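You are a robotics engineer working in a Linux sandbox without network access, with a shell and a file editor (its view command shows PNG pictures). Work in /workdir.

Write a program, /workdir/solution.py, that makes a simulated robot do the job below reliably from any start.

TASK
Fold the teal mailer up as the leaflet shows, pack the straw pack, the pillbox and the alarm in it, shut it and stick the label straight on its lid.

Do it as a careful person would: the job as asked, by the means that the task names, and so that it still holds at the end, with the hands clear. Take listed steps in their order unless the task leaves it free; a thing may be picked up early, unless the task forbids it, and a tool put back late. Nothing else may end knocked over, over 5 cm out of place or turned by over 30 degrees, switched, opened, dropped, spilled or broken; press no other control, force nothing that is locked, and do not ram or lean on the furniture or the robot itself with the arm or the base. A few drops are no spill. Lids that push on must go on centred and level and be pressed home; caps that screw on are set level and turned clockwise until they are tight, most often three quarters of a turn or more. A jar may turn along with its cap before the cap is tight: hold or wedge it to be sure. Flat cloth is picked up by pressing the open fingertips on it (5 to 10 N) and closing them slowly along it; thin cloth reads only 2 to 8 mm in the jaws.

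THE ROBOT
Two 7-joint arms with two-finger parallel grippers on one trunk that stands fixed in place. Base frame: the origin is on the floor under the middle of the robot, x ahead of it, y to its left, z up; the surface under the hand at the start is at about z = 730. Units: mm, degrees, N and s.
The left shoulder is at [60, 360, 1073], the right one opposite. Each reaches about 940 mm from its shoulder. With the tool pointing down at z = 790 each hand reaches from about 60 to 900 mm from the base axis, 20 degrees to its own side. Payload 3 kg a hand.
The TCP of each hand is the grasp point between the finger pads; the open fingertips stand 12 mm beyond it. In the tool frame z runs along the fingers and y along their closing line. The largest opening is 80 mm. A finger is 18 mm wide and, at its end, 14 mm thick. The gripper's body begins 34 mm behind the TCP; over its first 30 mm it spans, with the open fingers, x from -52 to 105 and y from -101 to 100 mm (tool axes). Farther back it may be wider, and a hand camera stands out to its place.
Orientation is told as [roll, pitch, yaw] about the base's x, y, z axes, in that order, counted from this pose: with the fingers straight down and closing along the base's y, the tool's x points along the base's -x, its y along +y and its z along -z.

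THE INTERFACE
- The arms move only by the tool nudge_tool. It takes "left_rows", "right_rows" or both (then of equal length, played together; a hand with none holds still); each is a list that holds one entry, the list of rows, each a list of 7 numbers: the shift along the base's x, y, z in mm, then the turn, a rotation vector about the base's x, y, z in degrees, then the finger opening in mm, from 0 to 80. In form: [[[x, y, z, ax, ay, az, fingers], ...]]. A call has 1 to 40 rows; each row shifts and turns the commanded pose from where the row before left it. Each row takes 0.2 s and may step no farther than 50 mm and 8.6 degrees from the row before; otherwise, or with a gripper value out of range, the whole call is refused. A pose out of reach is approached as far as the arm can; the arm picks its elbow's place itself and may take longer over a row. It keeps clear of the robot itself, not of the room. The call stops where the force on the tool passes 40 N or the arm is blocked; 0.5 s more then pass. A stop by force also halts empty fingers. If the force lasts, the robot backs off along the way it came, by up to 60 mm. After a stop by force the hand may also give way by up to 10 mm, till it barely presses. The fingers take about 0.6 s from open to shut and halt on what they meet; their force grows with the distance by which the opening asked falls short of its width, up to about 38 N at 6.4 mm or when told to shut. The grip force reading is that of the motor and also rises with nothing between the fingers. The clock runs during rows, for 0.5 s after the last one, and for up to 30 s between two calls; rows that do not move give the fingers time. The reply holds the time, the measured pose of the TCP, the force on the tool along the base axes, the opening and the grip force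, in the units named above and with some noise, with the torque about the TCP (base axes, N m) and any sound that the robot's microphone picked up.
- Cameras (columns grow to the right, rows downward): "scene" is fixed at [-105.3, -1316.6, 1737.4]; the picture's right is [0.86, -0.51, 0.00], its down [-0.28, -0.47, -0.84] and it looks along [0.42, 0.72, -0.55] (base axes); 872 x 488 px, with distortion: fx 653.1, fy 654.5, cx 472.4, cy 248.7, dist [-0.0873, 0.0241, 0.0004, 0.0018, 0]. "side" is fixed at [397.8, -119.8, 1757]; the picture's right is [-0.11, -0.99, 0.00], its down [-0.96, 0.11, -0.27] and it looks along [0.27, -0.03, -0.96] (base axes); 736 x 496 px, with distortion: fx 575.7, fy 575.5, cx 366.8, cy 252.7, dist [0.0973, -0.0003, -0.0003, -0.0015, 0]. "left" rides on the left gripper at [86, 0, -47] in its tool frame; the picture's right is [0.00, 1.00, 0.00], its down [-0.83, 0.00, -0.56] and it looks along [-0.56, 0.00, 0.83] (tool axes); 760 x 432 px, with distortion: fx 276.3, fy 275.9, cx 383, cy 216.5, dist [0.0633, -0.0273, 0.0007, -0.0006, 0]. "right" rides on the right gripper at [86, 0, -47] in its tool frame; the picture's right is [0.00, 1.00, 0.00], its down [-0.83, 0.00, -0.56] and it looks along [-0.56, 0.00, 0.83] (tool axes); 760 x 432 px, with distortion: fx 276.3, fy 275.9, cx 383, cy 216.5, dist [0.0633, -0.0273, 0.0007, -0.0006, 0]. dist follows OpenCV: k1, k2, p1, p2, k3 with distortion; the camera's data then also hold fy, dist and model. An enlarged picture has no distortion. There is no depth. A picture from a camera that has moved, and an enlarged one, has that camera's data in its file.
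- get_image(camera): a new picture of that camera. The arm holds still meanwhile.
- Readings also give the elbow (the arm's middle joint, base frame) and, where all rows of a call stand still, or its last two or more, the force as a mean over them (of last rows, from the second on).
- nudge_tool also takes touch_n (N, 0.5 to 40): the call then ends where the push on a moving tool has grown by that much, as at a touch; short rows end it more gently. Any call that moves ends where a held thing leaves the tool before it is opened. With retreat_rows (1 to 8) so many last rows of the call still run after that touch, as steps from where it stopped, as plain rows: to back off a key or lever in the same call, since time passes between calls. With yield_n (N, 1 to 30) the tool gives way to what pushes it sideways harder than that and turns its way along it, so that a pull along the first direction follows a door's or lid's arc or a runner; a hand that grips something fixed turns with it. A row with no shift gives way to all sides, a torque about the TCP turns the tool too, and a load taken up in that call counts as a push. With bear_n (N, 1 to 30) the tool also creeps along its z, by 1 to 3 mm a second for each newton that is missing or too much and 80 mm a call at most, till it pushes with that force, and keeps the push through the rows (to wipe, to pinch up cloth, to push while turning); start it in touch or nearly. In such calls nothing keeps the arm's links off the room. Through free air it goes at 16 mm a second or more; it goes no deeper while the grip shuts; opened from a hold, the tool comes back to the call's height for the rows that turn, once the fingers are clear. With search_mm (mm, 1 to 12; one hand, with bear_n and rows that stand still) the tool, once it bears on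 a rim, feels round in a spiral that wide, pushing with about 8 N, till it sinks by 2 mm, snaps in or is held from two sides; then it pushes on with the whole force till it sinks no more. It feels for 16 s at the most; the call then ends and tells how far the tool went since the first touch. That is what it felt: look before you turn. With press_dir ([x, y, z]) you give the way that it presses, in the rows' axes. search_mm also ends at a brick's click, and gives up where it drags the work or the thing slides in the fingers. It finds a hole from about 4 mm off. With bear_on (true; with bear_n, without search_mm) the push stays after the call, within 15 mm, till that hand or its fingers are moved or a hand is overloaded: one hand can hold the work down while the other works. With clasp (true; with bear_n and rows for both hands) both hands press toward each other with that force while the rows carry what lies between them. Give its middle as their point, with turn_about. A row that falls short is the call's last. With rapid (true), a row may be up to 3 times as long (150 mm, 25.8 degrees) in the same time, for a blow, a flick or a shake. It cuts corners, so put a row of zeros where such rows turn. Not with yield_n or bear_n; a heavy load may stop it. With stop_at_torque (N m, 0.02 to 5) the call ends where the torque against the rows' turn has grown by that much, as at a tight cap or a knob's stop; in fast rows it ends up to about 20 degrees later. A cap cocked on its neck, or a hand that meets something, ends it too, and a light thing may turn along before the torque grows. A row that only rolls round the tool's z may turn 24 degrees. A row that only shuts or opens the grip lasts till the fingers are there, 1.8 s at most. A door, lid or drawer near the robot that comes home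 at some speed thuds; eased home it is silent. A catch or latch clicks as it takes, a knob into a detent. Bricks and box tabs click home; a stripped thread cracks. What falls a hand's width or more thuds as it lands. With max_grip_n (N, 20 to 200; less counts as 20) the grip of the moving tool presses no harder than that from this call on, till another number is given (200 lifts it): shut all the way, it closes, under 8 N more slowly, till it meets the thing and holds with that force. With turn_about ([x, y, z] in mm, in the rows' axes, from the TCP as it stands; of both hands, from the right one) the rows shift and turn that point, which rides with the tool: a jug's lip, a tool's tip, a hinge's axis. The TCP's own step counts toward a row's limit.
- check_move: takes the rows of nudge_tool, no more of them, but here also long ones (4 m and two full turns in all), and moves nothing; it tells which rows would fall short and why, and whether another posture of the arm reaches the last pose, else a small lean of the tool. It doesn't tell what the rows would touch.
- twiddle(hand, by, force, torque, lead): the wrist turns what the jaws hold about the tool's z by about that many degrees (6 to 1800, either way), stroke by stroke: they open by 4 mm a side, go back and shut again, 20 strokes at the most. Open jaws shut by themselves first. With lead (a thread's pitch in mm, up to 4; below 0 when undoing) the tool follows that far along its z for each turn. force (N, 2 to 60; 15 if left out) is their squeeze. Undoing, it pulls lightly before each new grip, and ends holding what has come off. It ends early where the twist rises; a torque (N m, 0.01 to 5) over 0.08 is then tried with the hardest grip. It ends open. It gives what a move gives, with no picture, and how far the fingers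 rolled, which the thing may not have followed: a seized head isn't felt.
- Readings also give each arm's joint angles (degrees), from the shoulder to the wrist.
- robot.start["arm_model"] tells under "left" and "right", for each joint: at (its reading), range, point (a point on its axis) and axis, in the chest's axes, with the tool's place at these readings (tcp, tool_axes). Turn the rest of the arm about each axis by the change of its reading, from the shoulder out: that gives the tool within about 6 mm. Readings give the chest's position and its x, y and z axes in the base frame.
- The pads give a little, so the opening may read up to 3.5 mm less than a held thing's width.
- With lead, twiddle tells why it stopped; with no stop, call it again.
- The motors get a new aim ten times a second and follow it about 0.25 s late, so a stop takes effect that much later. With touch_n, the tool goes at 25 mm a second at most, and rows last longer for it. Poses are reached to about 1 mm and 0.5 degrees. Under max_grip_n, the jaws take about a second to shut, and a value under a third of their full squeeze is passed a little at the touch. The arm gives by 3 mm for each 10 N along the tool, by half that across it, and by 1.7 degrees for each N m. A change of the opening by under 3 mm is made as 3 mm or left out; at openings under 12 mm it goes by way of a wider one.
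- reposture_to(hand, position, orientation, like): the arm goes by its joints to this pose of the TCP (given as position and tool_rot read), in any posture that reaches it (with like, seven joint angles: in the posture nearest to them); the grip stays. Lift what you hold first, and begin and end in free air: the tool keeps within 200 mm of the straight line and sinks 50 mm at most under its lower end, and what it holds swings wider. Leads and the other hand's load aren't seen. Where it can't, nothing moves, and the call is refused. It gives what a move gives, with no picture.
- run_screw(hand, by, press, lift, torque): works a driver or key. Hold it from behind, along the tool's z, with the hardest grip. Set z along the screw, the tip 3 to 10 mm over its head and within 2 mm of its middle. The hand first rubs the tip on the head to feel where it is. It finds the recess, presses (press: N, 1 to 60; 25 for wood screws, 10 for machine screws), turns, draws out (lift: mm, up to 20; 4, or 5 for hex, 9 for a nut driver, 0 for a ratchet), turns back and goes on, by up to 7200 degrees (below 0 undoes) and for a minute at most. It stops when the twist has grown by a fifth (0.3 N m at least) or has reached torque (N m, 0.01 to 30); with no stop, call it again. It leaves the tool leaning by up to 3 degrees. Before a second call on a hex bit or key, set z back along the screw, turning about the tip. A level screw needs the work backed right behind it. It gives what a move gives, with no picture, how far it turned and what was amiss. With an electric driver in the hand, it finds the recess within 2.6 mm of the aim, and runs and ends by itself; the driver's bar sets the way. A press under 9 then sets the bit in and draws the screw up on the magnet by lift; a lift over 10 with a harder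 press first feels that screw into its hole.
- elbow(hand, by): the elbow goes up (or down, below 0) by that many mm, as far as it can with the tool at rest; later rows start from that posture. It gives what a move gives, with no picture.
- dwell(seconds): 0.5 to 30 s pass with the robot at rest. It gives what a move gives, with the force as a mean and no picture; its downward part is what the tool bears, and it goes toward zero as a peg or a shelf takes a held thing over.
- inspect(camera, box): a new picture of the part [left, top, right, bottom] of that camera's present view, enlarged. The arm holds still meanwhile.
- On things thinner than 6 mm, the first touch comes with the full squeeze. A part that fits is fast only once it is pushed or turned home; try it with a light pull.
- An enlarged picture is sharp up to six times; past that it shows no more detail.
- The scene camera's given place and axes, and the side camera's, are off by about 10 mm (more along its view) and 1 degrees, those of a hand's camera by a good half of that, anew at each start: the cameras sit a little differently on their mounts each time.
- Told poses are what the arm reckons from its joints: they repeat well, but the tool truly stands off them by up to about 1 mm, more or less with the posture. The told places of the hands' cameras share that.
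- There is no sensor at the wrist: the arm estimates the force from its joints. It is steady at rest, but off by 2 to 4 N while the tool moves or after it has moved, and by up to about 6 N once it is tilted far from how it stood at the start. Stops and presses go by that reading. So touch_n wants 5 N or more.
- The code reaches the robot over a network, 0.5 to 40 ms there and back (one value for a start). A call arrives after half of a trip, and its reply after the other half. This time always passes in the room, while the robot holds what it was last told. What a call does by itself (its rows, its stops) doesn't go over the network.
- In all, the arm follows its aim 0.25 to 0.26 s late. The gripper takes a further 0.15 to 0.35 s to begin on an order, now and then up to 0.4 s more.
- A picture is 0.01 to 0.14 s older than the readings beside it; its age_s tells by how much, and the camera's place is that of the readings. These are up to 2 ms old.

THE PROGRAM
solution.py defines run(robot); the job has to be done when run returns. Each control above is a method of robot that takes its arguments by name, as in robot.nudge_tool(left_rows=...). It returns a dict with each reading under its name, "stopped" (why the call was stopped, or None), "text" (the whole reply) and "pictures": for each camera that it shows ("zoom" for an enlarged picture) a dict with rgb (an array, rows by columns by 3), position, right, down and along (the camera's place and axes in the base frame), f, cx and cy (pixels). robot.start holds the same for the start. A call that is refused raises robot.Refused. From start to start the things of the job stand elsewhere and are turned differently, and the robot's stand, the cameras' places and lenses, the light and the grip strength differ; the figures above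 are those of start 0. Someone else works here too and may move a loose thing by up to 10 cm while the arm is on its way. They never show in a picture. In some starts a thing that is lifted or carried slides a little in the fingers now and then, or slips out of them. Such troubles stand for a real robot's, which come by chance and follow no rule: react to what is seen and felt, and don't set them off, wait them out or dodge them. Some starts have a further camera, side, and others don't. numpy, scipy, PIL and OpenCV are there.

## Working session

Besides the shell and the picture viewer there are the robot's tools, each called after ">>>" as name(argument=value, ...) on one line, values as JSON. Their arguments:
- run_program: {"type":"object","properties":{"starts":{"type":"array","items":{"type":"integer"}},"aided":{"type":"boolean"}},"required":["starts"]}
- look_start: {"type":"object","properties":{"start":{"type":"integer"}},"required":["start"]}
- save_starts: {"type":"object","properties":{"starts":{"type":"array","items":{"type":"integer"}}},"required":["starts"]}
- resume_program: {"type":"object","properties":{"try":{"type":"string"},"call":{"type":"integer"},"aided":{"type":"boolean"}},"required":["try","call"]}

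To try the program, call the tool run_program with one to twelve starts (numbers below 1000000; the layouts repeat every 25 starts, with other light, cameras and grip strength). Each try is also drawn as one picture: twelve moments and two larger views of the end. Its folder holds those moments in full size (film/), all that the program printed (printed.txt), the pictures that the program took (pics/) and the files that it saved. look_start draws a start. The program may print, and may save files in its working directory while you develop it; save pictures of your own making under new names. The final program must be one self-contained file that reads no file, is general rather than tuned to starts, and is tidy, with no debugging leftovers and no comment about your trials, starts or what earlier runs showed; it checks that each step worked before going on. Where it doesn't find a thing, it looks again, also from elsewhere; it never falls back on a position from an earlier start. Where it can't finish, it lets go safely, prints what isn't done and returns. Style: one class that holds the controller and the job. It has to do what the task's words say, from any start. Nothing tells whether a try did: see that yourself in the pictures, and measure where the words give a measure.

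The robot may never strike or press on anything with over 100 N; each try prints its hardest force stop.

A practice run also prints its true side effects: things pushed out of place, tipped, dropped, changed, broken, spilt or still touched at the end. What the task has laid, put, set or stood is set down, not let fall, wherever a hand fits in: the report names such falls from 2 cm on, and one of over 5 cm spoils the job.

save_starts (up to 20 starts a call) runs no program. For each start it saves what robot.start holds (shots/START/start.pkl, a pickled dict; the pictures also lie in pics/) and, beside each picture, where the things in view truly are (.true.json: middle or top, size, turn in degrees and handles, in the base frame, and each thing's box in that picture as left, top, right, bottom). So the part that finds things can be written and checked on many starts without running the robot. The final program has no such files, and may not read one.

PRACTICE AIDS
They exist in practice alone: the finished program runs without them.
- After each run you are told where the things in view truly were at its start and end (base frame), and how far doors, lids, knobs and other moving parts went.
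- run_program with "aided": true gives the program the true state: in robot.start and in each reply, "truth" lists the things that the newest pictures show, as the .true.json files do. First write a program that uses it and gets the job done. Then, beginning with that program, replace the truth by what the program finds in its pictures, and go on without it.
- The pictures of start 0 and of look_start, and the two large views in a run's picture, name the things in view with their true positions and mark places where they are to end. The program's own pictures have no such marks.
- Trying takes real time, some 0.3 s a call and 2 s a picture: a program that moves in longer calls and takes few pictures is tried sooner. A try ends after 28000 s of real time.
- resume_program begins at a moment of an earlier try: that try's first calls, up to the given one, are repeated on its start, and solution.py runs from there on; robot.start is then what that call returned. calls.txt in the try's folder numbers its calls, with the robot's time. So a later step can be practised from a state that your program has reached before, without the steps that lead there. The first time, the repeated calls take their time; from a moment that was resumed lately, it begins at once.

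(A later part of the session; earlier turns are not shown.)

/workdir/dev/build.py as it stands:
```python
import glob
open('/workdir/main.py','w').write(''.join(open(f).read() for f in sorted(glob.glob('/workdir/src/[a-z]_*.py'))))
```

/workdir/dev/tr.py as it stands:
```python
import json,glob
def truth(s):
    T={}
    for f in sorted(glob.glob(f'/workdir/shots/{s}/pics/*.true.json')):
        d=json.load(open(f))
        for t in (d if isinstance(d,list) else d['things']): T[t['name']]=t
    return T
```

```bash
cd /workdir; cat dev/lib.py dev/post.py dev/paths.py dev/fake.py dev/t_cal.py
```

```text
import numpy as np, cv2, json
from scipy.spatial.transform import Rotation as Rot
R0=np.diag([-1.,1.,-1.])
def rpy(r=0,p=0,y=0): return Rot.from_euler('xyz',[r,p,y],degrees=True).as_matrix()@R0
def rv(v): return Rot.from_rotvec(np.array(v,float),degrees=True).as_matrix()
def logm(R): return Rot.from_matrix(R).as_rotvec(degrees=True)
class Abort(Exception): pass
class C:
    def __init__(s,robot):
        s.robot=robot; s.r=robot.start; s.truth={}
        s.note(robot.start)
        s.cmd={h:[s.pos(h),s.rot(h),min(80,max(0,s.r[h+'_gripper_width']))] for h in('left','right')}
    def note(s,r):
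        if 'left_position' in r: s.r=r
        T={t['name']:t for t in r.get('truth') or []}; s.truth.update(T); m=T.get('teal mailer') or s.truth.get('teal mailer')
        for n,kids,k in(('back wall',('lid',),1),):
            n='teal mailer '+n; kid=T.get('teal mailer lid')
            if n not in T and kid and m:
                q=(np.array(kid['pivot'],float)-m['centre'])@rv([0,0,m['yaw']]); s.truth[n]={'now':float(round(np.degrees(np.arctan2(q[2],q[1]-51.5))))}
        return r
    def pos(s,h): return np.array(s.r[h+'_position'],float)
    def rot(s,h): return rpy(*s.r[h+'_tool_rot'])
    def force(s,h): return np.array(s.r[h+'_wrist_force'],float)
    def sync(s,h): s.cmd[h][0]=s.pos(h); s.cmd[h][1]=s.rot(h)
    def go(s,left=None,right=None,v=40,w=8,log=True,**kw):
        """each hand: list of (p,R,g) waypoints (None keeps); equal counts"""
        W={h:(x if isinstance(x,list) else [x]) for h,x in(('left',left),('right',right)) if x is not None}
        n=len(next(iter(W.values()))); rows={h:[] for h in W}
        for i in range(n):
            seg={};k=1
            for h in W:
                p,R,g=W[h][i]; p0,Rr,g0=s.cmd[h]
                p=p0 if p is None else np.array(p,float); R=Rr if R is None else R; g=g0 if g is None else g
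                d=p-p0; a=logm(R@Rr.T); seg[h]=(d,a,g); s.cmd[h]=[p,R,g]
                k=max(k,int(np.ceil(np.linalg.norm(d)/v-1e-6)),int(np.ceil(np.linalg.norm(a)/w-1e-6)))
            for h in W:
                d,a,g=seg[h]; rows[h]+=[[*map(float,d/k),*map(float,a/k),float(g)]]*k
        N=len(next(iter(rows.values())))
        for i in range(0,N,40):
            s.n=getattr(s,'n',0)+1; r=s.note(s.robot.nudge_tool(**{h+'_rows':[rows[h][i:i+40]] for h in W},**kw))
            short=[k for k in r if 'out of reach' in k]
            if short:
                print('SHORT',short[0][:5],r[short[0]][:200]); raise Abort()
            if r['stopped'] or short:
                for h in W: s.sync(h)
                break
        if log: s.show(list(W))
        return r
    def show(s,hs=('left','right')):
        r=s.r
        print('t',r['t'],' | '.join(f"{h[0]} {r[h+'_position']} e{np.round(s.pos(h)-s.cmd[h][0],1).tolist()} {r[h+'_tool_rot']} F{r[h+'_wrist_force']} g{r[h+'_gripper_width']}" for h in hs),r['stopped'] or '',[l for l in r['text'].split('\n') if 'sound' in l or 'heard' in l] or '')
    def pic(s,cam):
        return s.note(s.robot.get_image(camera=cam))['pictures'][cam]
    def zoom(s,cam,P,size):
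        """enlarge round base point P, size mm wide"""
        c=s.robot.start['pictures'][cam] if cam in('side','scene') else None
        if c is None:
            R=s.rot(cam); c=dict(s.cam0(cam))
        d=np.array(P,float)-c['position']; z=d@c['along']; H,Wd=c['shape'] if 'shape' in c else c['rgb'].shape[:2]
        u=c['cx']+c['f']*(d@c['right'])/z; v=c['cy']+c['f']*(d@c['down'])/z; a=c['f']*size/z/2; b=a*H/Wd
        box=[int(max(0,u-a)),int(max(0,v-b)),int(min(Wd,u+a)),int(min(H,v+b))]
        return s.note(s.robot.inspect(camera=cam,box=box))['pictures']['zoom']
    def cam0(s,h):
        R=s.rot(h)
        return dict(position=s.pos(h)+R@[86,0,-47],right=R@[0,1,0],down=R@[-.8275,0,-.5615],along=R@[-.5615,0,.8275],f=276,cx=380,cy=216,shape=(432,760))
    def angles(s):
        print('   ',{n[12:]:t['now'] for n,t in s.truth.items() if 'now' in t},{k:s.truth['teal mailer'][k] for k in('centre','yaw','tilt')})
    def a(s,n): return s.truth.get('teal mailer '+n,{}).get('now')
np.set_printoptions(suppress=True,precision=1)
def ori(cam,lean=0,to=0):
    """mailer-frame tool orientation: camera side toward heading cam (deg from +X), hand leaning by lean toward heading to"""
    t=np.radians(to)
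    return rv(lean*np.array([-np.sin(t),np.cos(t),0]))@rv([0,0,cam-180])@R0
class B(C):
    def frame(s,x,y,yaw): s.O=np.array([x,y,730.]); s.M=rv([0,0,yaw])
    def tframe(s):
        t=s.truth['teal mailer']; s.frame(t['centre'][0],t['centre'][1],t['yaw'])
    def W(s,p,R,g=None,pt=(0,0,12.3)):
        """waypoint that puts tool point pt at mailer point p"""
        return (s.O+s.M@(np.array(p,float)-R@np.array(pt,float)),s.M@R,g)
    def loc(s,h,pt=(0,0,12.3)): return (s.pos(h)+s.rot(h)@np.array(pt,float)-s.O)@s.M
    def st(s,tag,hs='',names=()):
        t=s.truth['teal mailer']; H={'l':'left','r':'right'}
        print(tag,s.r['t'],*[f"{h}{s.loc(H[h])} e{(s.pos(H[h])-s.cmd[H[h]][0])@s.M} F{s.force(H[h])@s.M}" for h in hs],[s.a(n) for n in names],(np.array(t['centre'])-s.O)@s.M,t['yaw'],t['tilt'],s.r['stopped'] or '')
    def m(s,left=None,right=None,ok=False,**k):
        r=s.go(left=left,right=right,log=False,**k)
        if r['stopped']:
            print('STOP',r['stopped'][:90],r['left_joint angles'],r['right_joint angles'])
            if not ok: raise Abort()
        import arm; g=arm.gap(r['left_joint angles'],r['right_joint angles'],1)[0]
        if g[0]<40: print('   gap',*g)
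        for l in r['text'].split('\n'):
            if not l.startswith(('t:','left','right','chest','stop')): print('  >>',l[:200])
        return r
    def wait(s,t): s.note(s.robot.dwell(seconds=t))
    def check(s,left=None,right=None):
        rows={}
        for h,ws in(('left',left),('right',right)):
            if ws is None: continue
            p0,R0_,g0=s.cmd[h]; rr=[]
            for p,R,g in ws:
                rr.append([*map(float,p-p0),*map(float,logm(R@R0_.T)),float(g0 if g is None else g)]); p0,R0_=p,R
            rows[h+'_rows']=[rr]
        return s.robot.check_move(**rows)['text']
    def A(s): return {n[12:]:t['now'] for n,t in s.truth.items() if 'now' in t}
    def mp(s,h): return ((s.pos(h)-s.O)@s.M,s.M.T@s.rot(h),s.r[h+'_gripper_width'])
    def rep(s,h,tag='',lim=5):
        import model; model.report('     '+tag+' '+h,s.mp(h),s.A(),s.mp('left' if h=='right' else 'right'),lim)
    def fine(s):
        """mailer frame from all flat hinge pivots"""
        t=s.truth; m=t['teal mailer']; K={'front wall':(0,-51.5),'back wall':(0,51.5),'left outer wall':(-93.3,0),'right outer wall':(93.3,0)}
        a=[(0,0)]+[v for k,v in K.items() if 'pivot' in t.get('teal mailer '+k,{})]; b=[m['centre'][:2]]+[t['teal mailer '+k]['pivot'][:2] for k in K if 'pivot' in t.get('teal mailer '+k,{})]
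        a=np.array(a,float)@[1,1j]; b=np.array(b,float)@[1,1j]; y=np.degrees(np.angle(((b-b.mean())*np.conj(a-a.mean())).sum())); y=m['yaw']+np.clip((y-m['yaw']+180)%360-180,-.5,.5)
        o=b.mean()-a.mean()*np.exp(1j*np.radians(y)); s.frame(o.real,o.imag,y)
def low(R,g):
    """lowest fingertip corner (tool frame) for orientation R"""
    q=np.array([(x,y,12.3) for x in(-9,9) for y in(-g/2-14,g/2+14)]); z=(q@R.T)[:,2]; return q[z<z.min()+.3].mean(0)
def cs(a): return np.cos(np.radians(a)),np.sin(np.radians(a))
import numpy as np, pickle
from scipy.spatial.transform import Rotation as Rot
class Arm:
    def __init__(s,start,hand):
        m=start['arm_model'][hand]; s.at=np.array(m['at']); s.lim=np.array(m['range']); ch=np.array(start['chest position'])
        s.pt=np.array(m['point'])+ch; a=np.array(m['axis']); s.ax=a/np.linalg.norm(a,axis=1)[:,None]; s.tcp=np.array(m['tcp'])+ch
        s.R=Rot.from_matrix(np.array(m['tool_axes']).T).as_matrix(); s.k=1 if hand=='right' else -1
        s.K=np.array([np.cross(np.eye(3),a) for a in s.ax])
    def fk(s,q):
        n=len(q); R=np.tile(np.eye(3),(n,1,1)); t=np.zeros((n,3)); P=[];A=[]
        for j in range(7):
            a=np.radians(q[:,j]-s.at[j])[:,None,None]; r=np.eye(3)+np.sin(a)*s.K[j]+(1-np.cos(a))*(s.K[j]@s.K[j])
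            P.append(R@s.pt[j]+t); A.append(R@s.ax[j]); R=R@r; t=P[-1]-R@s.pt[j]
        return np.stack(P,1),np.stack(A,1),R@s.tcp+t,R@s.R
    def step(s,q,p,R,null=0):
        P,A,t,r=s.fk(q); e=np.c_[(p-t)/300,Rot.from_matrix(R@r.transpose(0,2,1)).as_rotvec()]
        J=np.concatenate([np.cross(A,t[:,None]-P)/300,A],2).transpose(0,2,1); Jt=J.transpose(0,2,1)
        d=np.degrees(Jt@np.linalg.solve(J@Jt+1e-5*np.eye(6),e[...,None]))[...,0]
        return q+np.clip(d,-20,20)
    def track(s,q,path):
        _,_,t,r=s.fk(q[:1]); p0,R0=t[0],r[0]; out=[q]
        for p,R,*_ in path:
            a=Rot.from_matrix(R@R0.T).as_rotvec(); n=int(max(np.linalg.norm(p-p0)/12,np.linalg.norm(a)/.035))+1
            for i in range(1,n+1):
                q=s.step(q,p0+(p-p0)*i/n,Rot.from_rotvec(a*i/n).as_matrix()@R0)
                if i%4==0 or i==n: out.append(q)
            p0,R0=p,R
        return np.array(out)
    def family(s,q):
        q=np.array([q],float); _,_,t,R=s.fk(q); out=[q[0]]
        for sg in(1,-1):
            u=q.copy(); d=np.array([-1,0,1,0,0,0,0.])*sg
            for i in range(1,41):
                P,A,_,_=s.fk(u); J=np.c_[np.cross(A[0],t[0]-P[0])/300,A[0]].T; n=np.linalg.svd(J)[2][-1]; d=n*np.sign(n@d)
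                u=s.step(u+4*d,t[0],R[0])
                if np.any(u<s.lim[:,0]+8) or np.any(u>s.lim[:,1]-8): break
                if i%3==0: out.append(s.step(u,t[0],R[0])[0])
        return np.array(sorted(out,key=lambda v:v[2]))
    def balls(s,q):
        P,A,t,R=s.fk(q); W=P[:,4]; d=s.k*A[:,4]; b=s.k*A[:,5]; z=R[:,:,2]; F=t-207*z
        c=[(P[:,3],75),(W-300*d,60),(W-230*d,60),(W-150*d+62*b,38),(W-80*d+78*b,40),(W+88*b,50),(W+40*b,52),(W-10*b,52),(F-40*z,48),(F+25*z,50),(F+90*z,47)]
        return np.stack([x for x,_ in c],1),np.array([r for _,r in c])
def gaps(a,qa,b,qb):
    A,ra=a.balls(qa); B,rb=b.balls(qb)
    return (np.linalg.norm(A[:,None,:,None]-B[None,:,None],axis=-1)-ra[:,None]-rb).min((2,3))
def plan(a,qa,pa,b,qb,pb,obst=None,show=False):
    """worker a follows pa while holder b stands at the end of pb"""
    res=[]
    for arm,q,p in((a,qa,pa),(b,qb,pb)):
        F=arm.family(q); T=arm.track(F,p); m=np.minimum(T-arm.lim[:,0],arm.lim[:,1]-T).min((0,2))
        sc=np.minimum(3*m,60)-.15*np.abs(F[:,2]-10)-.1*np.abs(T[:,:,4]).max(0)
        ob=np.full(len(F),99.)
        if obst is not None:
            C,r=arm.balls(T.reshape(-1,7)); ob=(np.linalg.norm(C[:,:8,None]-obst,axis=-1)-r[:8,None]).min((1,2)).reshape(T.shape[:2]).min(0); sc+=np.minimum(ob,40)*2
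        res.append((F,T,m,sc,ob))
    (Fa,Ta,ma,sa,oa),(Fb,Tb,mb,sb,ob)=res
    G=gaps(a,Ta.reshape(-1,7),b,Tb[-1]).reshape(len(Ta),len(Fa),len(Fb)).min(0)
    S=2*np.minimum(G,60)+sa[:,None]+sb; i,j=np.unravel_index(S.argmax(),S.shape)
    info=f'j3 {Fa[i,2]:.0f},{Fb[j,2]:.0f} gap {G[i,j]:.0f} lim {ma[i]:.0f},{mb[j]:.0f} obst {oa[i]:.0f},{ob[j]:.0f} j5 {Ta[:,i,4].min():.0f}..{Ta[:,i,4].max():.0f} j6min {Ta[:,i,5].min():.0f}'
    if show: print(Fa[:,2].round(),'\n',G[:,j].round(),'\n',ma.round(),'\n',oa.round())
    return Fa[i],Fb[j],info
from lib import *
import model
def P(p,R,g,pt): return (np.array(p,float)-R@np.array(pt,float),R,g)
def chk(tag,items,skip=(),lim=8,other=None):
    best={}
    for t,pose,A in items:
        for k,v in model.clear(pose,A,other).items():
            if any(k[0].startswith(a) and k[1]==b for a,b in skip): continue
            if v<best.get(k,(99,))[0]: best[k]=(v,t)
    print(tag,'; '.join(f'{a}/{b} {v:.0f}@{t}' for (a,b),(v,t) in sorted(best.items(),key=lambda kv:kv[1][0]) if v<lim))
def support(R,g,n,fingers=(1,-1),h=36):
    """finger point farthest along n (tool frame), up to h above the tip"""
    q=np.array([(a*x,s*(g/2+y),z) for x,y,z in((9,0,12.3),(9,14,12.3),(9+h/24,0,12.3-h),(9+h/24,14+h/3,12.3-h)) for a in(1,-1) for s in fingers])
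    d=(q@R.T)@n; w=np.exp((d-d.max())/1.); return (q*w[:,None]).sum(0)/w.sum()
def ear(front,psi,r,z,R,g,fingers,h):
    k=1 if front else -1; c,s=cs(psi); d=np.array([c,k*s,0]); n=np.array([-s,k*c,0])
    pt=support(R,g,n,fingers,h); p=np.array([90,-k*52.5,0])+d*r-n*1.35; tcp=p-R@pt
    tip=min((tcp+R@np.array([0,f*(g/2+7),12.3]))[2] for f in fingers); tcp[2]+=z-tip
    return tcp,R,g
import sys,pickle,numpy as np,cv2,glob,time; sys.path.insert(0,'/workdir')
exec(open('/workdir/dev/build.py').read())
import main; from main import *
np.set_printoptions(precision=1,suppress=True,linewidth=200)
class Fake:
    def __init__(s): s.start=pickle.load(open('/workdir/shots/6/start.pkl','rb'))
    def get_image(s,camera): return {'pictures':{camera:s.v['pic']}}
def job(): return MailerJob(Fake())
def view(j,v): j.robot.v=v; j.reading=v['r']; return j.picture(v['hand'])
def draw(j,v,extra=()):
    v=aim_view(v,j.mounts[v['hand']]); im=np.clip(v['rgb'][:,:,::-1]*(.6+.4*v['free'][...,None]),0,255).astype('u1').copy()
    for f in mailer_faces(v,panel_frames(j.place,j.fold)): cv2.polylines(im,[(project(v,f)*8).astype('i4')],True,(0,0,255),1,cv2.LINE_AA,3)
    for f in extra: cv2.polylines(im,[(f*8).astype('i4')],True,(0,255,255),1,cv2.LINE_AA,3)
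    return im
def tile(ims,n,w=760):
    ims=[cv2.resize(i,(w,int(i.shape[0]*w/i.shape[1])),interpolation=cv2.INTER_AREA) for i in ims]
    while len(ims)%n: ims.append(ims[0]*0)
    cv2.imwrite('/workdir/pics/t.png',np.vstack([np.hstack(ims[i:i+n]) for i in range(0,len(ims),n)]))
from fake import *
ims=[]
for s in sorted(glob.glob('/workdir/runs/061_start*')):
    V=pickle.load(open(s+'/views.pkl','rb')); j=job(); t=V[0]['truth']['teal mailer']; T=np.array([*t['centre'][:2],t['yaw']]); t0=time.time()
    vs=[view(j,v) for v in V[:2]]; j.find_blank(vs); e0=j.place-T; q0=j.fit_mailer(vs,True); e1=j.place-T
    vs+=[view(j,v) for v in V[2:4]]; q=j.fit_mailer(vs,True); e2=j.place-T; m={h:x.copy() for h,x in j.mounts.items()}
    vs+=[view(j,v) for v in V[4:6]]; q2=j.fit_mailer(vs,True); e3=j.place-T
    print(s[-3:],wrap(e0),'%.2f'%q0,wrap(e1),'%.2f'%q,wrap(e2),'%.2f %.2f'%(q2,j.rms),wrap(e3),j.doubt,j.mounts['left'],j.mounts['left']-m['left'],'%.1fs'%(time.time()-t0))
    pickle.dump((j.mounts,j.gains,j.place),open(s+'/cal.pkl','wb'))
    if s[-3:] in('100','122'): ims+=[draw(j,v) for v in vs[1:5]]
tile(ims,2)
```

```bash
cd /workdir; cat dev/model.py dev/lay.py; cat solution.py; ls runs | tail -30; ls pics | tail -30
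```

```text
import numpy as np, cv2
from scipy.spatial import ConvexHull
from scipy.spatial.transform import Rotation as Rot
def mir(p): return p+[(-x,y) for x,y in p[::-1]]
def miry(p): return p+[(x,-y) for x,y in p[::-1]]
PAN={'floor':(None,None,None,[(-93.3,-51.5),(93.3,-51.5),(93.3,51.5),(-93.3,51.5)]),
 'front wall':('floor',(0,-51.5),(0,-1),mir([(0,-103.4),(7,-106),(12,-114),(90,-114),(90,-51.5)])),
 'back wall':('floor',(0,51.5),(0,1),mir([(90,51.5),(90,114.5)])),
 'lid':('back wall',(0,114.5),(0,1),mir([(82.5,114.5),(82.5,214.4)])),
 'tuck flap':('lid',(0,214.4),(0,1),mir([(77.4,214.4),(77.5,248),(76,257),(70.5,265),(64,269.5),(56,271.3)]))}
EAR=[(90,55),(133.5,54.8),(137.5,59),(137.3,96.5),(112.5,111),(90,112.3)]
for n,s in(('left',-1),('right',1)):
    f=lambda p,k=1:[(s*x,k*y) for x,y in p]
    PAN[n+' front ear']=('front wall',(s*90,0),(s,0),f(EAR,-1)); PAN[n+' back ear']=('back wall',(s*90,0),(s,0),f(EAR))
    PAN[n+' outer wall']=('floor',(s*93.3,0),(s,0),f(miry([(93.3,53),(156.3,53)])))
    PAN[n+' wall top']=(n+' outer wall',(s*156.3,0),(s,0),f(miry([(156.3,49),(163,48.6)])))
    PAN[n+' inner wall']=(n+' wall top',(s*163,0),(s,0),f(miry([(163,48.6),(224.2,45.5),(224.2,10.7),(227.4,7.7)])))
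    PAN[n+' lid wing']=('lid',(s*82,0),(s,0),f([(82,118),(91,118.8),(98.5,121.5),(109,128),(121,139.3),(128.5,148.5),(136,160),(136,189),(82,208.7)]))
def samp(poly):
    p=np.array(poly,float); q=[]
    for a,b in zip(p,np.roll(p,-1,0)): q+=list(np.linspace(a,b,int(np.linalg.norm(b-a)/2)+2))
    lo,hi=p.min(0),p.max(0); c=p.astype('f4')
    q+=[(x,y) for x in np.arange(lo[0],hi[0],3) for y in np.arange(lo[1],hi[1],3) if cv2.pointPolygonTest(c,(float(x),float(y)),False)>0]
    q=np.array(q); return np.vstack([np.c_[q,np.full(len(q),z)] for z in(0,2.7)])
PTS={n:samp(v[3]) for n,v in PAN.items()}
def fk(A):
    T={}
    for n,(par,h,o,_) in PAN.items():
        if par is None: T[n]=(np.eye(3),np.zeros(3)); continue
        R=Rot.from_rotvec(np.cross([*o,0],[0,0,1])*A.get(n,0),degrees=True).as_matrix(); h=np.array([*h,1.35]); Rp,tp=T[par]
        T[n]=(Rp@R,Rp@(h-R@h)+tp)
    return T
def sym(p): return [(a*x,b*y,z) for x,y,z in p for a in(1,-1) for b in(1,-1)]
def parts(g):
    P={'body':sym([(15,95,-34),(20,101,-48),(22,101,-90),(31,30,-100),(20,95,-112)]),
       'nbox':[(x,y,z) for x in(-29,-52) for y in(-14,14) for z in(-45,-90)],
       'cam':[(x,y,z) for x,z in((101,-43),(75,-60),(114,-66),(90,-88)) for y in(-17,17)],
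       'stalk':[(x,y,z) for x,z in((82,-70),(86,-82),(28,-92),(30,-104)) for y in(-8,8)],
       'wrist':[(46*np.cos(a),46*np.sin(a),z) for a in np.arange(0,6.28,.52) for z in(-105,-260)]}
    for s in(1,-1): P['f+' if s>0 else 'f-']=[(a*x,s*(g/2+y),z) for x,y,z in((9,0,12.3),(9,14,12.3),(10.5,26,-24),(10.5,26,-40),(10.5,11,-40),(9,0,-8)) for a in(1,-1)]
    return {k:np.array(v,float) for k,v in P.items()}
def dense(v):
    h=ConvexHull(v); q=[]
    for s in h.simplices:
        for i,j in((0,1),(1,2),(0,2)): q+=list(np.linspace(v[s[i]],v[s[j]],int(np.linalg.norm(v[s[i]]-v[s[j]])/4)+2))
    return np.array(q)
_c={}
def hand(g):
    g=round(g)
    if g not in _c: _c[g]={k:(v,ConvexHull(v).equations,dense(v)) for k,v in parts(g).items()}
    return _c[g]
def clear(pose,A,other=None):
    """pose=(tcp,R,g) in the mailer frame -> {(part,panel):gap}"""
    p,R,g=pose; H=hand(g); T=fk(A); out={}
    for n,(Rp,tp) in T.items():
        q=(PTS[n]@Rp.T+tp-p)@R
        for k,(v,E,_) in H.items(): out[k,n]=(q@E[:,:3].T+E[:,3]).max(1).min()
    for k,(v,E,_) in H.items(): out[k,'table']=(v@R.T+p)[:,2].min()
    if other is not None:
        for k2,(_,_,d) in hand(other[2]).items():
            q=(d@other[1].T+other[0]-p)@R
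            for k,(v,E,_) in H.items(): out[k,'other '+k2]=(q@E[:,:3].T+E[:,3]).max(1).min()
    return out
def report(tag,pose,A,other=None,lim=6):
    o=clear(pose,A,other); print(tag,'; '.join(f'{a}/{b} {v:.1f}' for (a,b),v in sorted(o.items(),key=lambda kv:kv[1]) if v<lim))
def draw(A,poses,az=-60,el=25,size=420,scale=1.0,centre=(0,0,70)):
    a,e=np.radians([az,el]); v=np.array([np.cos(a)*np.cos(e),np.sin(a)*np.cos(e),np.sin(e)]); r=np.array([-np.sin(a),np.cos(a),0]); u=np.cross(v,r)
    im=np.full((size,size,3),255,np.uint8); pr=lambda q:np.c_[size/2+scale*((q-centre)@r),size/2-scale*((q-centre)@u)].astype(np.int32)
    F=[]
    for n,(Rp,tp) in fk(A).items():
        q=np.c_[PAN[n][3],np.full(len(PAN[n][3]),1.35)]@Rp.T+tp; F.append((q.mean(0)@v,pr(q),(150,150,40)))
    for p,R,g in poses:
        for k,(q,_,_) in hand(g).items(): q=q@R.T+p; F.append((q.mean(0)@v,cv2.convexHull(pr(q))[:,0],(60,60,200) if k[0]=='f' else(170,170,170)))
    for _,q,c in sorted(F,key=lambda f:f[0]):
        o=im.copy(); cv2.fillPoly(o,[q],c); im=cv2.addWeighted(im,.45,o,.55,0); cv2.polylines(im,[q],True,(0,0,0),1)
    return im
import sys,json,numpy as np,cv2; sys.path.insert(0,'/workdir/dev')
from tr import truth; import model
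ims=[]; k=.27
for s in range(25):
    T=truth(s); c=json.load(open(f'/workdir/shots/{s}/pics/000_side.json')); im=cv2.imread(f'/workdir/shots/{s}/pics/000_side.png')
    u,v=np.meshgrid(np.arange(330),np.arange(230)); P=np.stack([1050-v/k,600-u/k,730+0*u],-1)-c['position']
    q=np.stack([P@c['right'],P@c['down']],-1)/(P@c['along'])[...,None]; r2=(q**2).sum(-1,keepdims=True); d=c.get('dist',[0,0]); q=q*(1+d[0]*r2+d[1]*r2*r2)
    o=cv2.remap(im,(c['cx']+c['f']*q[...,0]).astype('f4'),(c['cy']+c['f']*q[...,1]).astype('f4'),1)
    px=lambda p:np.c_[(600-p[:,1])*k,(1050-p[:,0])*k].astype(np.int32)
    def poly(t,pts,col):
        a=np.radians(t['yaw']); R=np.array([[np.cos(a),-np.sin(a)],[np.sin(a),np.cos(a)]]); p=np.array(pts)@R.T+t['centre'][:2]; cv2.polylines(o,[px(p)],True,col,1); return p
    for n,v_ in model.PAN.items(): poly(T['teal mailer'],v_[3],(0,255,0))
    rect=lambda a,b,x=0:[(x-a/2,-b/2),(x+a/2,-b/2),(x+a/2,b/2),(x-a/2,b/2)]
    for n in('alarm','pillbox','straw pack','label'): poly(T[n],rect(*T[n]['size'][:2]),(0,0,255))
    poly(T['label'],[(-60,-16),(60,-16),(60,102),(-60,102)],(255,0,0))
    cv2.line(o,(162,0),(162,230),(255,255,255),1); cv2.line(o,(0,int(550*k)),(330,int(550*k)),(255,255,255),1)
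    cv2.putText(o,str(s),(3,18),0,.6,(0,255,255),2); ims.append(o)
cv2.imwrite('/workdir/dev/m.png',np.vstack([np.hstack(ims[i:i+5]) for i in range(0,25,5)]))
import sys,time,pickle; sys.path.insert(0,'/workdir/dev')
from seq import *
def run(robot):
    c=B(robot); c.frame(0,0,-90); out=[]; t0=time.time()
    def snap(tag,*hs):
        for h in hs:
            p=c.pic(h); out.append(dict(tag=tag,hand=h,pic=p,r={k:v for k,v in c.r.items() if k not in('pictures','truth')},truth=dict(c.truth)))
    try:
        c.m(left=c.W((-200,470,330),ori(-90,20,90),80),right=c.W((200,470,330),ori(-90,20,90),80)); snap('survey','left','right')
        t=c.truth['teal mailer']; m=np.array(t['centre'])+rv([0,0,t['yaw']])@[0,78,0]; X,Y=-m[1],min(m[0],680)
        c.m(left=c.W((X-130,Y,250),ori(180),80),right=c.W((X+130,Y,250),ori(0),80)); snap('over','left','right')
        c.m(left=c.W((X-160,Y-30,230),ori(135,10,-45),80),right=c.W((X+160,Y-30,230),ori(45,10,-135),80)); snap('diag','left','right')
        L=c.truth['label']['centre']; c.m(left=c.W((-300,500,250),ori(180),80),right=c.W((300,500,250),ori(0),80))
        for i,n in enumerate(('straw pack','pillbox','alarm')):
            p=c.truth[n]['centre']; c.m(left=c.W((-p[1],min(p[0],740),130),ori(-90),80),right=c.W((-L[1],min(L[0],740)-20*i,190-20*i),ori(-90),80)); snap(n,'left')
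            if i!=1: snap('label','right')
    except Abort: pass
    pickle.dump(out,open('views.pkl','wb')); print(t0,time.time())
043_start6
044_start6
045_start6
046_start6
047_start6
048_start6
049_start6
050_start6
051_start6
052_start6
053_start6
054_start6
055_start6
056_start6
057_start6
058_start6
059_start6
060_start6
061_start100
061_start101
061_start102
061_start103
061_start104
061_start105
061_start110
061_start112
061_start114
061_start116
061_start120
061_start122
t.png
```

```bash
cd /workdir; python3 - <<'E'
import json,glob
for s in range(25):
    T={}
    for f in glob.glob(f'shots/{s}/pics/*.true.json'):
        d=json.load(open(f))
        L=d if isinstance(d,list) else d.get('things',d)
        for t in L: T[t['name']]=t
    out=[]
    for n in ('teal mailer','straw pack','pillbox','alarm'):
        t=T.get(n); out.append('%4d %4d %4d'%(t['centre'][0],t['centre'][1],t['yaw']) if t else ' none')
    oth=[(n[:8],[int(v) for v in t.get('centre',t.get('top',[0,0,0]))[:2]],t.get('yaw')) for n,t in T.items() if not n.startswith('teal') and n not in('straw pack','pillbox','alarm')]
    print(s,' | '.join(out),oth)
E
```

```text
0  615 -197  -50 |  654  167 -102 |  544   79 -176 |  730  230  -99 [('label', [617, -499], -97.0)]
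1  587   11  -77 |  718  434  -97 |  807  318  124 |  572  371 -153 [('label', [725, -372], -102.0)]
2  550 -129  -91 |  551  356   20 |  744  181 -162 |  861    8  115 [('label', [613, -456], -78.0)]
3  505   33  -71 |  687  451 -169 |  558  292  -87 |  725  298    0 [('label', [669, -275], -93.0), ('label fe', [712, -277], -93.0)]
4  434 -172  -78 |  606  267   71 |  662  127  164 |  513  139  169 [('label', [605, -410], -98.0), ('label fe', [648, -416], -98.0)]
5  583   80 -106 |  879  338  -15 |  749  490 -140 |  636  408    0 [('label', [660, -339], -106.0)]
6  420  -37  -94 |  598  343  -98 |  693  340   52 |  385  362 -114 [('label', [622, -354], -68.0)]
7  451  -75  -94 |  593  173 -101 |  715  296  106 |  525  284   -1 [('label', [631, -442], -120.0)]
8  585  -21 -127 |  843  367   17 |  678  228   -9 |  682  307  148 [('label', [738, -353], -72.0)]
9  492  -24  -67 |  633  275   94 |  470  439 -133 |  411  276   27 [('label', [570, -351], -102.0), ('label fe', [612, -360], -102.0)]
10  584   60   38 |  685  277   12 |  901  338   41 |  520  407   91 [('label', [815, -351], -69.0), ('label fe', [855, -335], -69.0)]
11  584  -30  -89 |  722  229  163 |  552  312   36 |  846  254 -127 [('label', [789, -319], -95.0)]
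12  661 -107   47 |  502  226  155 |  757  207   23 |  618  281   10 [('label', [573, -445], -95.0), ('label fe', [616, -449], -95.0)]
13  496   11 -124 |  755  403  114 |  619  270 -148 |  588  453 -144 [('label', [709, -368], -95.0)]
14  599 -141 -115 |  626  282 -100 |  787  292  -89 |  536  232  -85 [('label', [841, -440], -112.0)]
15  604 -161  -55 |  567  152 -108 |  705  313   95 |  606  299  109 [('label', [676, -501], -65.0)]
16  387   33  -81 |  494  496   -2 |  432  360  139 |  468  258  141 [('label', [467, -302], -119.0), ('label fe', [505, -323], -119.0)]
17  469 -168 -135 |  446  132  -14 |  647  236   92 |  611  102   12 [('label', [529, -496], -121.0), ('label fe', [566, -518], -121.0)]
18  597 -168  -60 |  801  202  -72 |  700  149   67 |  449  157  142 [('label', [767, -469], -101.0)]
19  475 -145  -88 |  620  138   83 |  767  230   57 |  470  303   95 [('label', [548, -455], -95.0), ('label fe', [591, -459], -95.0)]
20  516  -14    7 |  721  231  122 |  632  370  141 |  486  324   81 [('label', [599, -314], -87.0), ('label fe', [642, -312], -87.0)]
21  473  -53  -96 |  715  138  120 |  817  346   18 |  646  298   99 [('label', [705, -344], -72.0)]
22  668 -165  165 |  562  284  -33 |  700  108  149 |  581  102   -9 [('label', [590, -566], -78.0)]
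23  439  -27  -69 |  528  374 -150 |  619  284    9 |  478  250 -132 [('label', [483, -383], -64.0), ('label fe', [522, -364], -64.0)]
24  537 -168  -97 |  498  163  -94 |  742   23   45 |  652  134 -153 [('label', [634, -439], -120.0)]
```

```bash
cd /workdir/dev; python3 lay.py; cp m.png ../pics/lay.png; python3 t_cal.py 2>&1 | tail -14
```

```text
100 [-9.  -0.3  0. ] 1.00 [-2.6 -1.6 -0.3] 1.00 [ 0.7 -0.1  0.1] 1.00 0.13 [ 0.3 -0.6 -0.1] [0.1 0.1 0. ] [ 0.4 -0.2  1.  -0.2  4.8 -3.4] [ 0.   0.1 -0.1  0.1  0.5  0.5] 4.1s
101 [ 7.  3. -1.] 1.00 [ 2.6  1.8 -0.5] 1.00 [-0.3  0.2 -0.3] 1.00 0.14 [-0.4  0.4 -0.1] [0.1 0.1 0. ] [-0.2  0.1  0.6 -6.3 -2.7  7.1] [-0.1 -0.1  0.2 -0.7 -0.2 -0.3] 4.4s
102 [6.  6.3 1. ] 1.00 [1.4 2.7 0.5] 1.00 [0.8 1.1 0.9] 1.00 0.19 [0.5 0.6 0.7] [0.1 0.1 0. ] [  0.3   0.1  -0.2  -6.4  -2.  -11.3] [ 0.   0.1 -0.2  0.3  0.4  1.1] 3.6s
103 [ 7. -7.  0.] 1.00 [ 3.2 -1.9  0.4] 1.00 [-0.6 -1.  -0.4] 1.00 0.20 [-0.8 -0.1  0.1] [0.1 0.1 0. ] [-0.7 -0.   0.1  3.7 -0.1  2.5] [-0.1 -0.2  0.5 -1.6 -1.  -0.7] 3.3s
104 [0.  2.7 0. ] 1.00 [ 1.6  2.4 -0.2] 1.00 [0.3 0.9 0.3] 1.00 0.23 [-0.5  0.7 -0.1] [0.1 0.1 0. ] [-0.4 -0.  -0.1 -4.2 -0.9 -6. ] [ 0.   0.2 -0.3  0.4  0.5  1. ] 3.4s
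105 [5.  1.3 0. ] 1.00 [1.1 0.7 0.1] 1.00 [ 0.9 -0.4 -0.3] 1.00 0.18 [0.5 1.  0.3] [0.1 0.1 0. ] [-0.5  0.1  0.1 -1.  -1.3 -0.5] [-0.  -0.3  0.5 -1.6 -1.6 -1. ] 3.1s
110 [0. 0. 0.] 1.00 [-2.5 -0.4  0.7] 0.99 [ 0.6 -1.3  0.1] 0.99 0.17 [ 0.7 -0.2  0.4] [0.1 0.1 0. ] [ 0.1  0.2 -0.2  1.   4.9 -2.5] [-0.1 -0.3  0.2 -1.4  0.2 -0.9] 3.6s
112 [-5.  -6.3 -1. ] 1.00 [-5.8 -1.9 -0.5] 1.00 [-0.1  1.7  0.3] 0.99 0.25 [-0.6  0.  -0. ] [0.1 0.2 0. ] [-0.1 -0.4  0.4  3.4  5.3  1.6] [-0.1  0.2 -0.4  1.1  2.1 -0.1] 4.0s
114 [-1. -7. -1.] 1.00 [-6.9 -0.5 -0.7] 1.00 [-1.3 -0.1 -0.5] 1.00 0.16 [-1.3  0.  -0.4] [0.1 0.1 0. ] [ 0.1 -0.2 -0.3  1.6  3.1  6.5] [-0.1 -0.   0.1  0.2  0.2 -0.3] 3.7s
116 [-2.3 -3.   0. ] 1.00 [-2.4  0.2 -0.1] 1.00 [-1.   0.2  0.1] 1.00 0.17 [-0.9  0.2  0. ] [0.1 0.1 0. ] [-0.1 -0.  -0.2  2.2  2.8  4.8] [-0.   0.  -0.   0.4  0.3 -0.1] 3.5s
120 [-6.  -5.3 -1. ] 1.00 [-0.7  0.2 -0.2] 1.00 [-0.6 -0.4 -0.3] 1.00 0.18 [-0.2  0.3  0. ] [0.1 0.1 0. ] [ 0.4 -0.6  0.7 -0.6  1.2 -0.2] [ 0.1 -0.1  0.3 -0.5 -1.1 -0.2] 3.5s
122 [ 2. -9.  0.] 1.00 [ 0.8 -4.4 -0.7] 1.00 [-0.9 -1.4 -1. ] 1.00 0.23 [-0.6  0.2 -0.5] [0.1 0.2 0. ] [-0.3 -0.5  0.5  3.  -1.6  6.6] [-0.1 -0.1  0.3  0.7 -0.4 -1.3] 4.2s
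```

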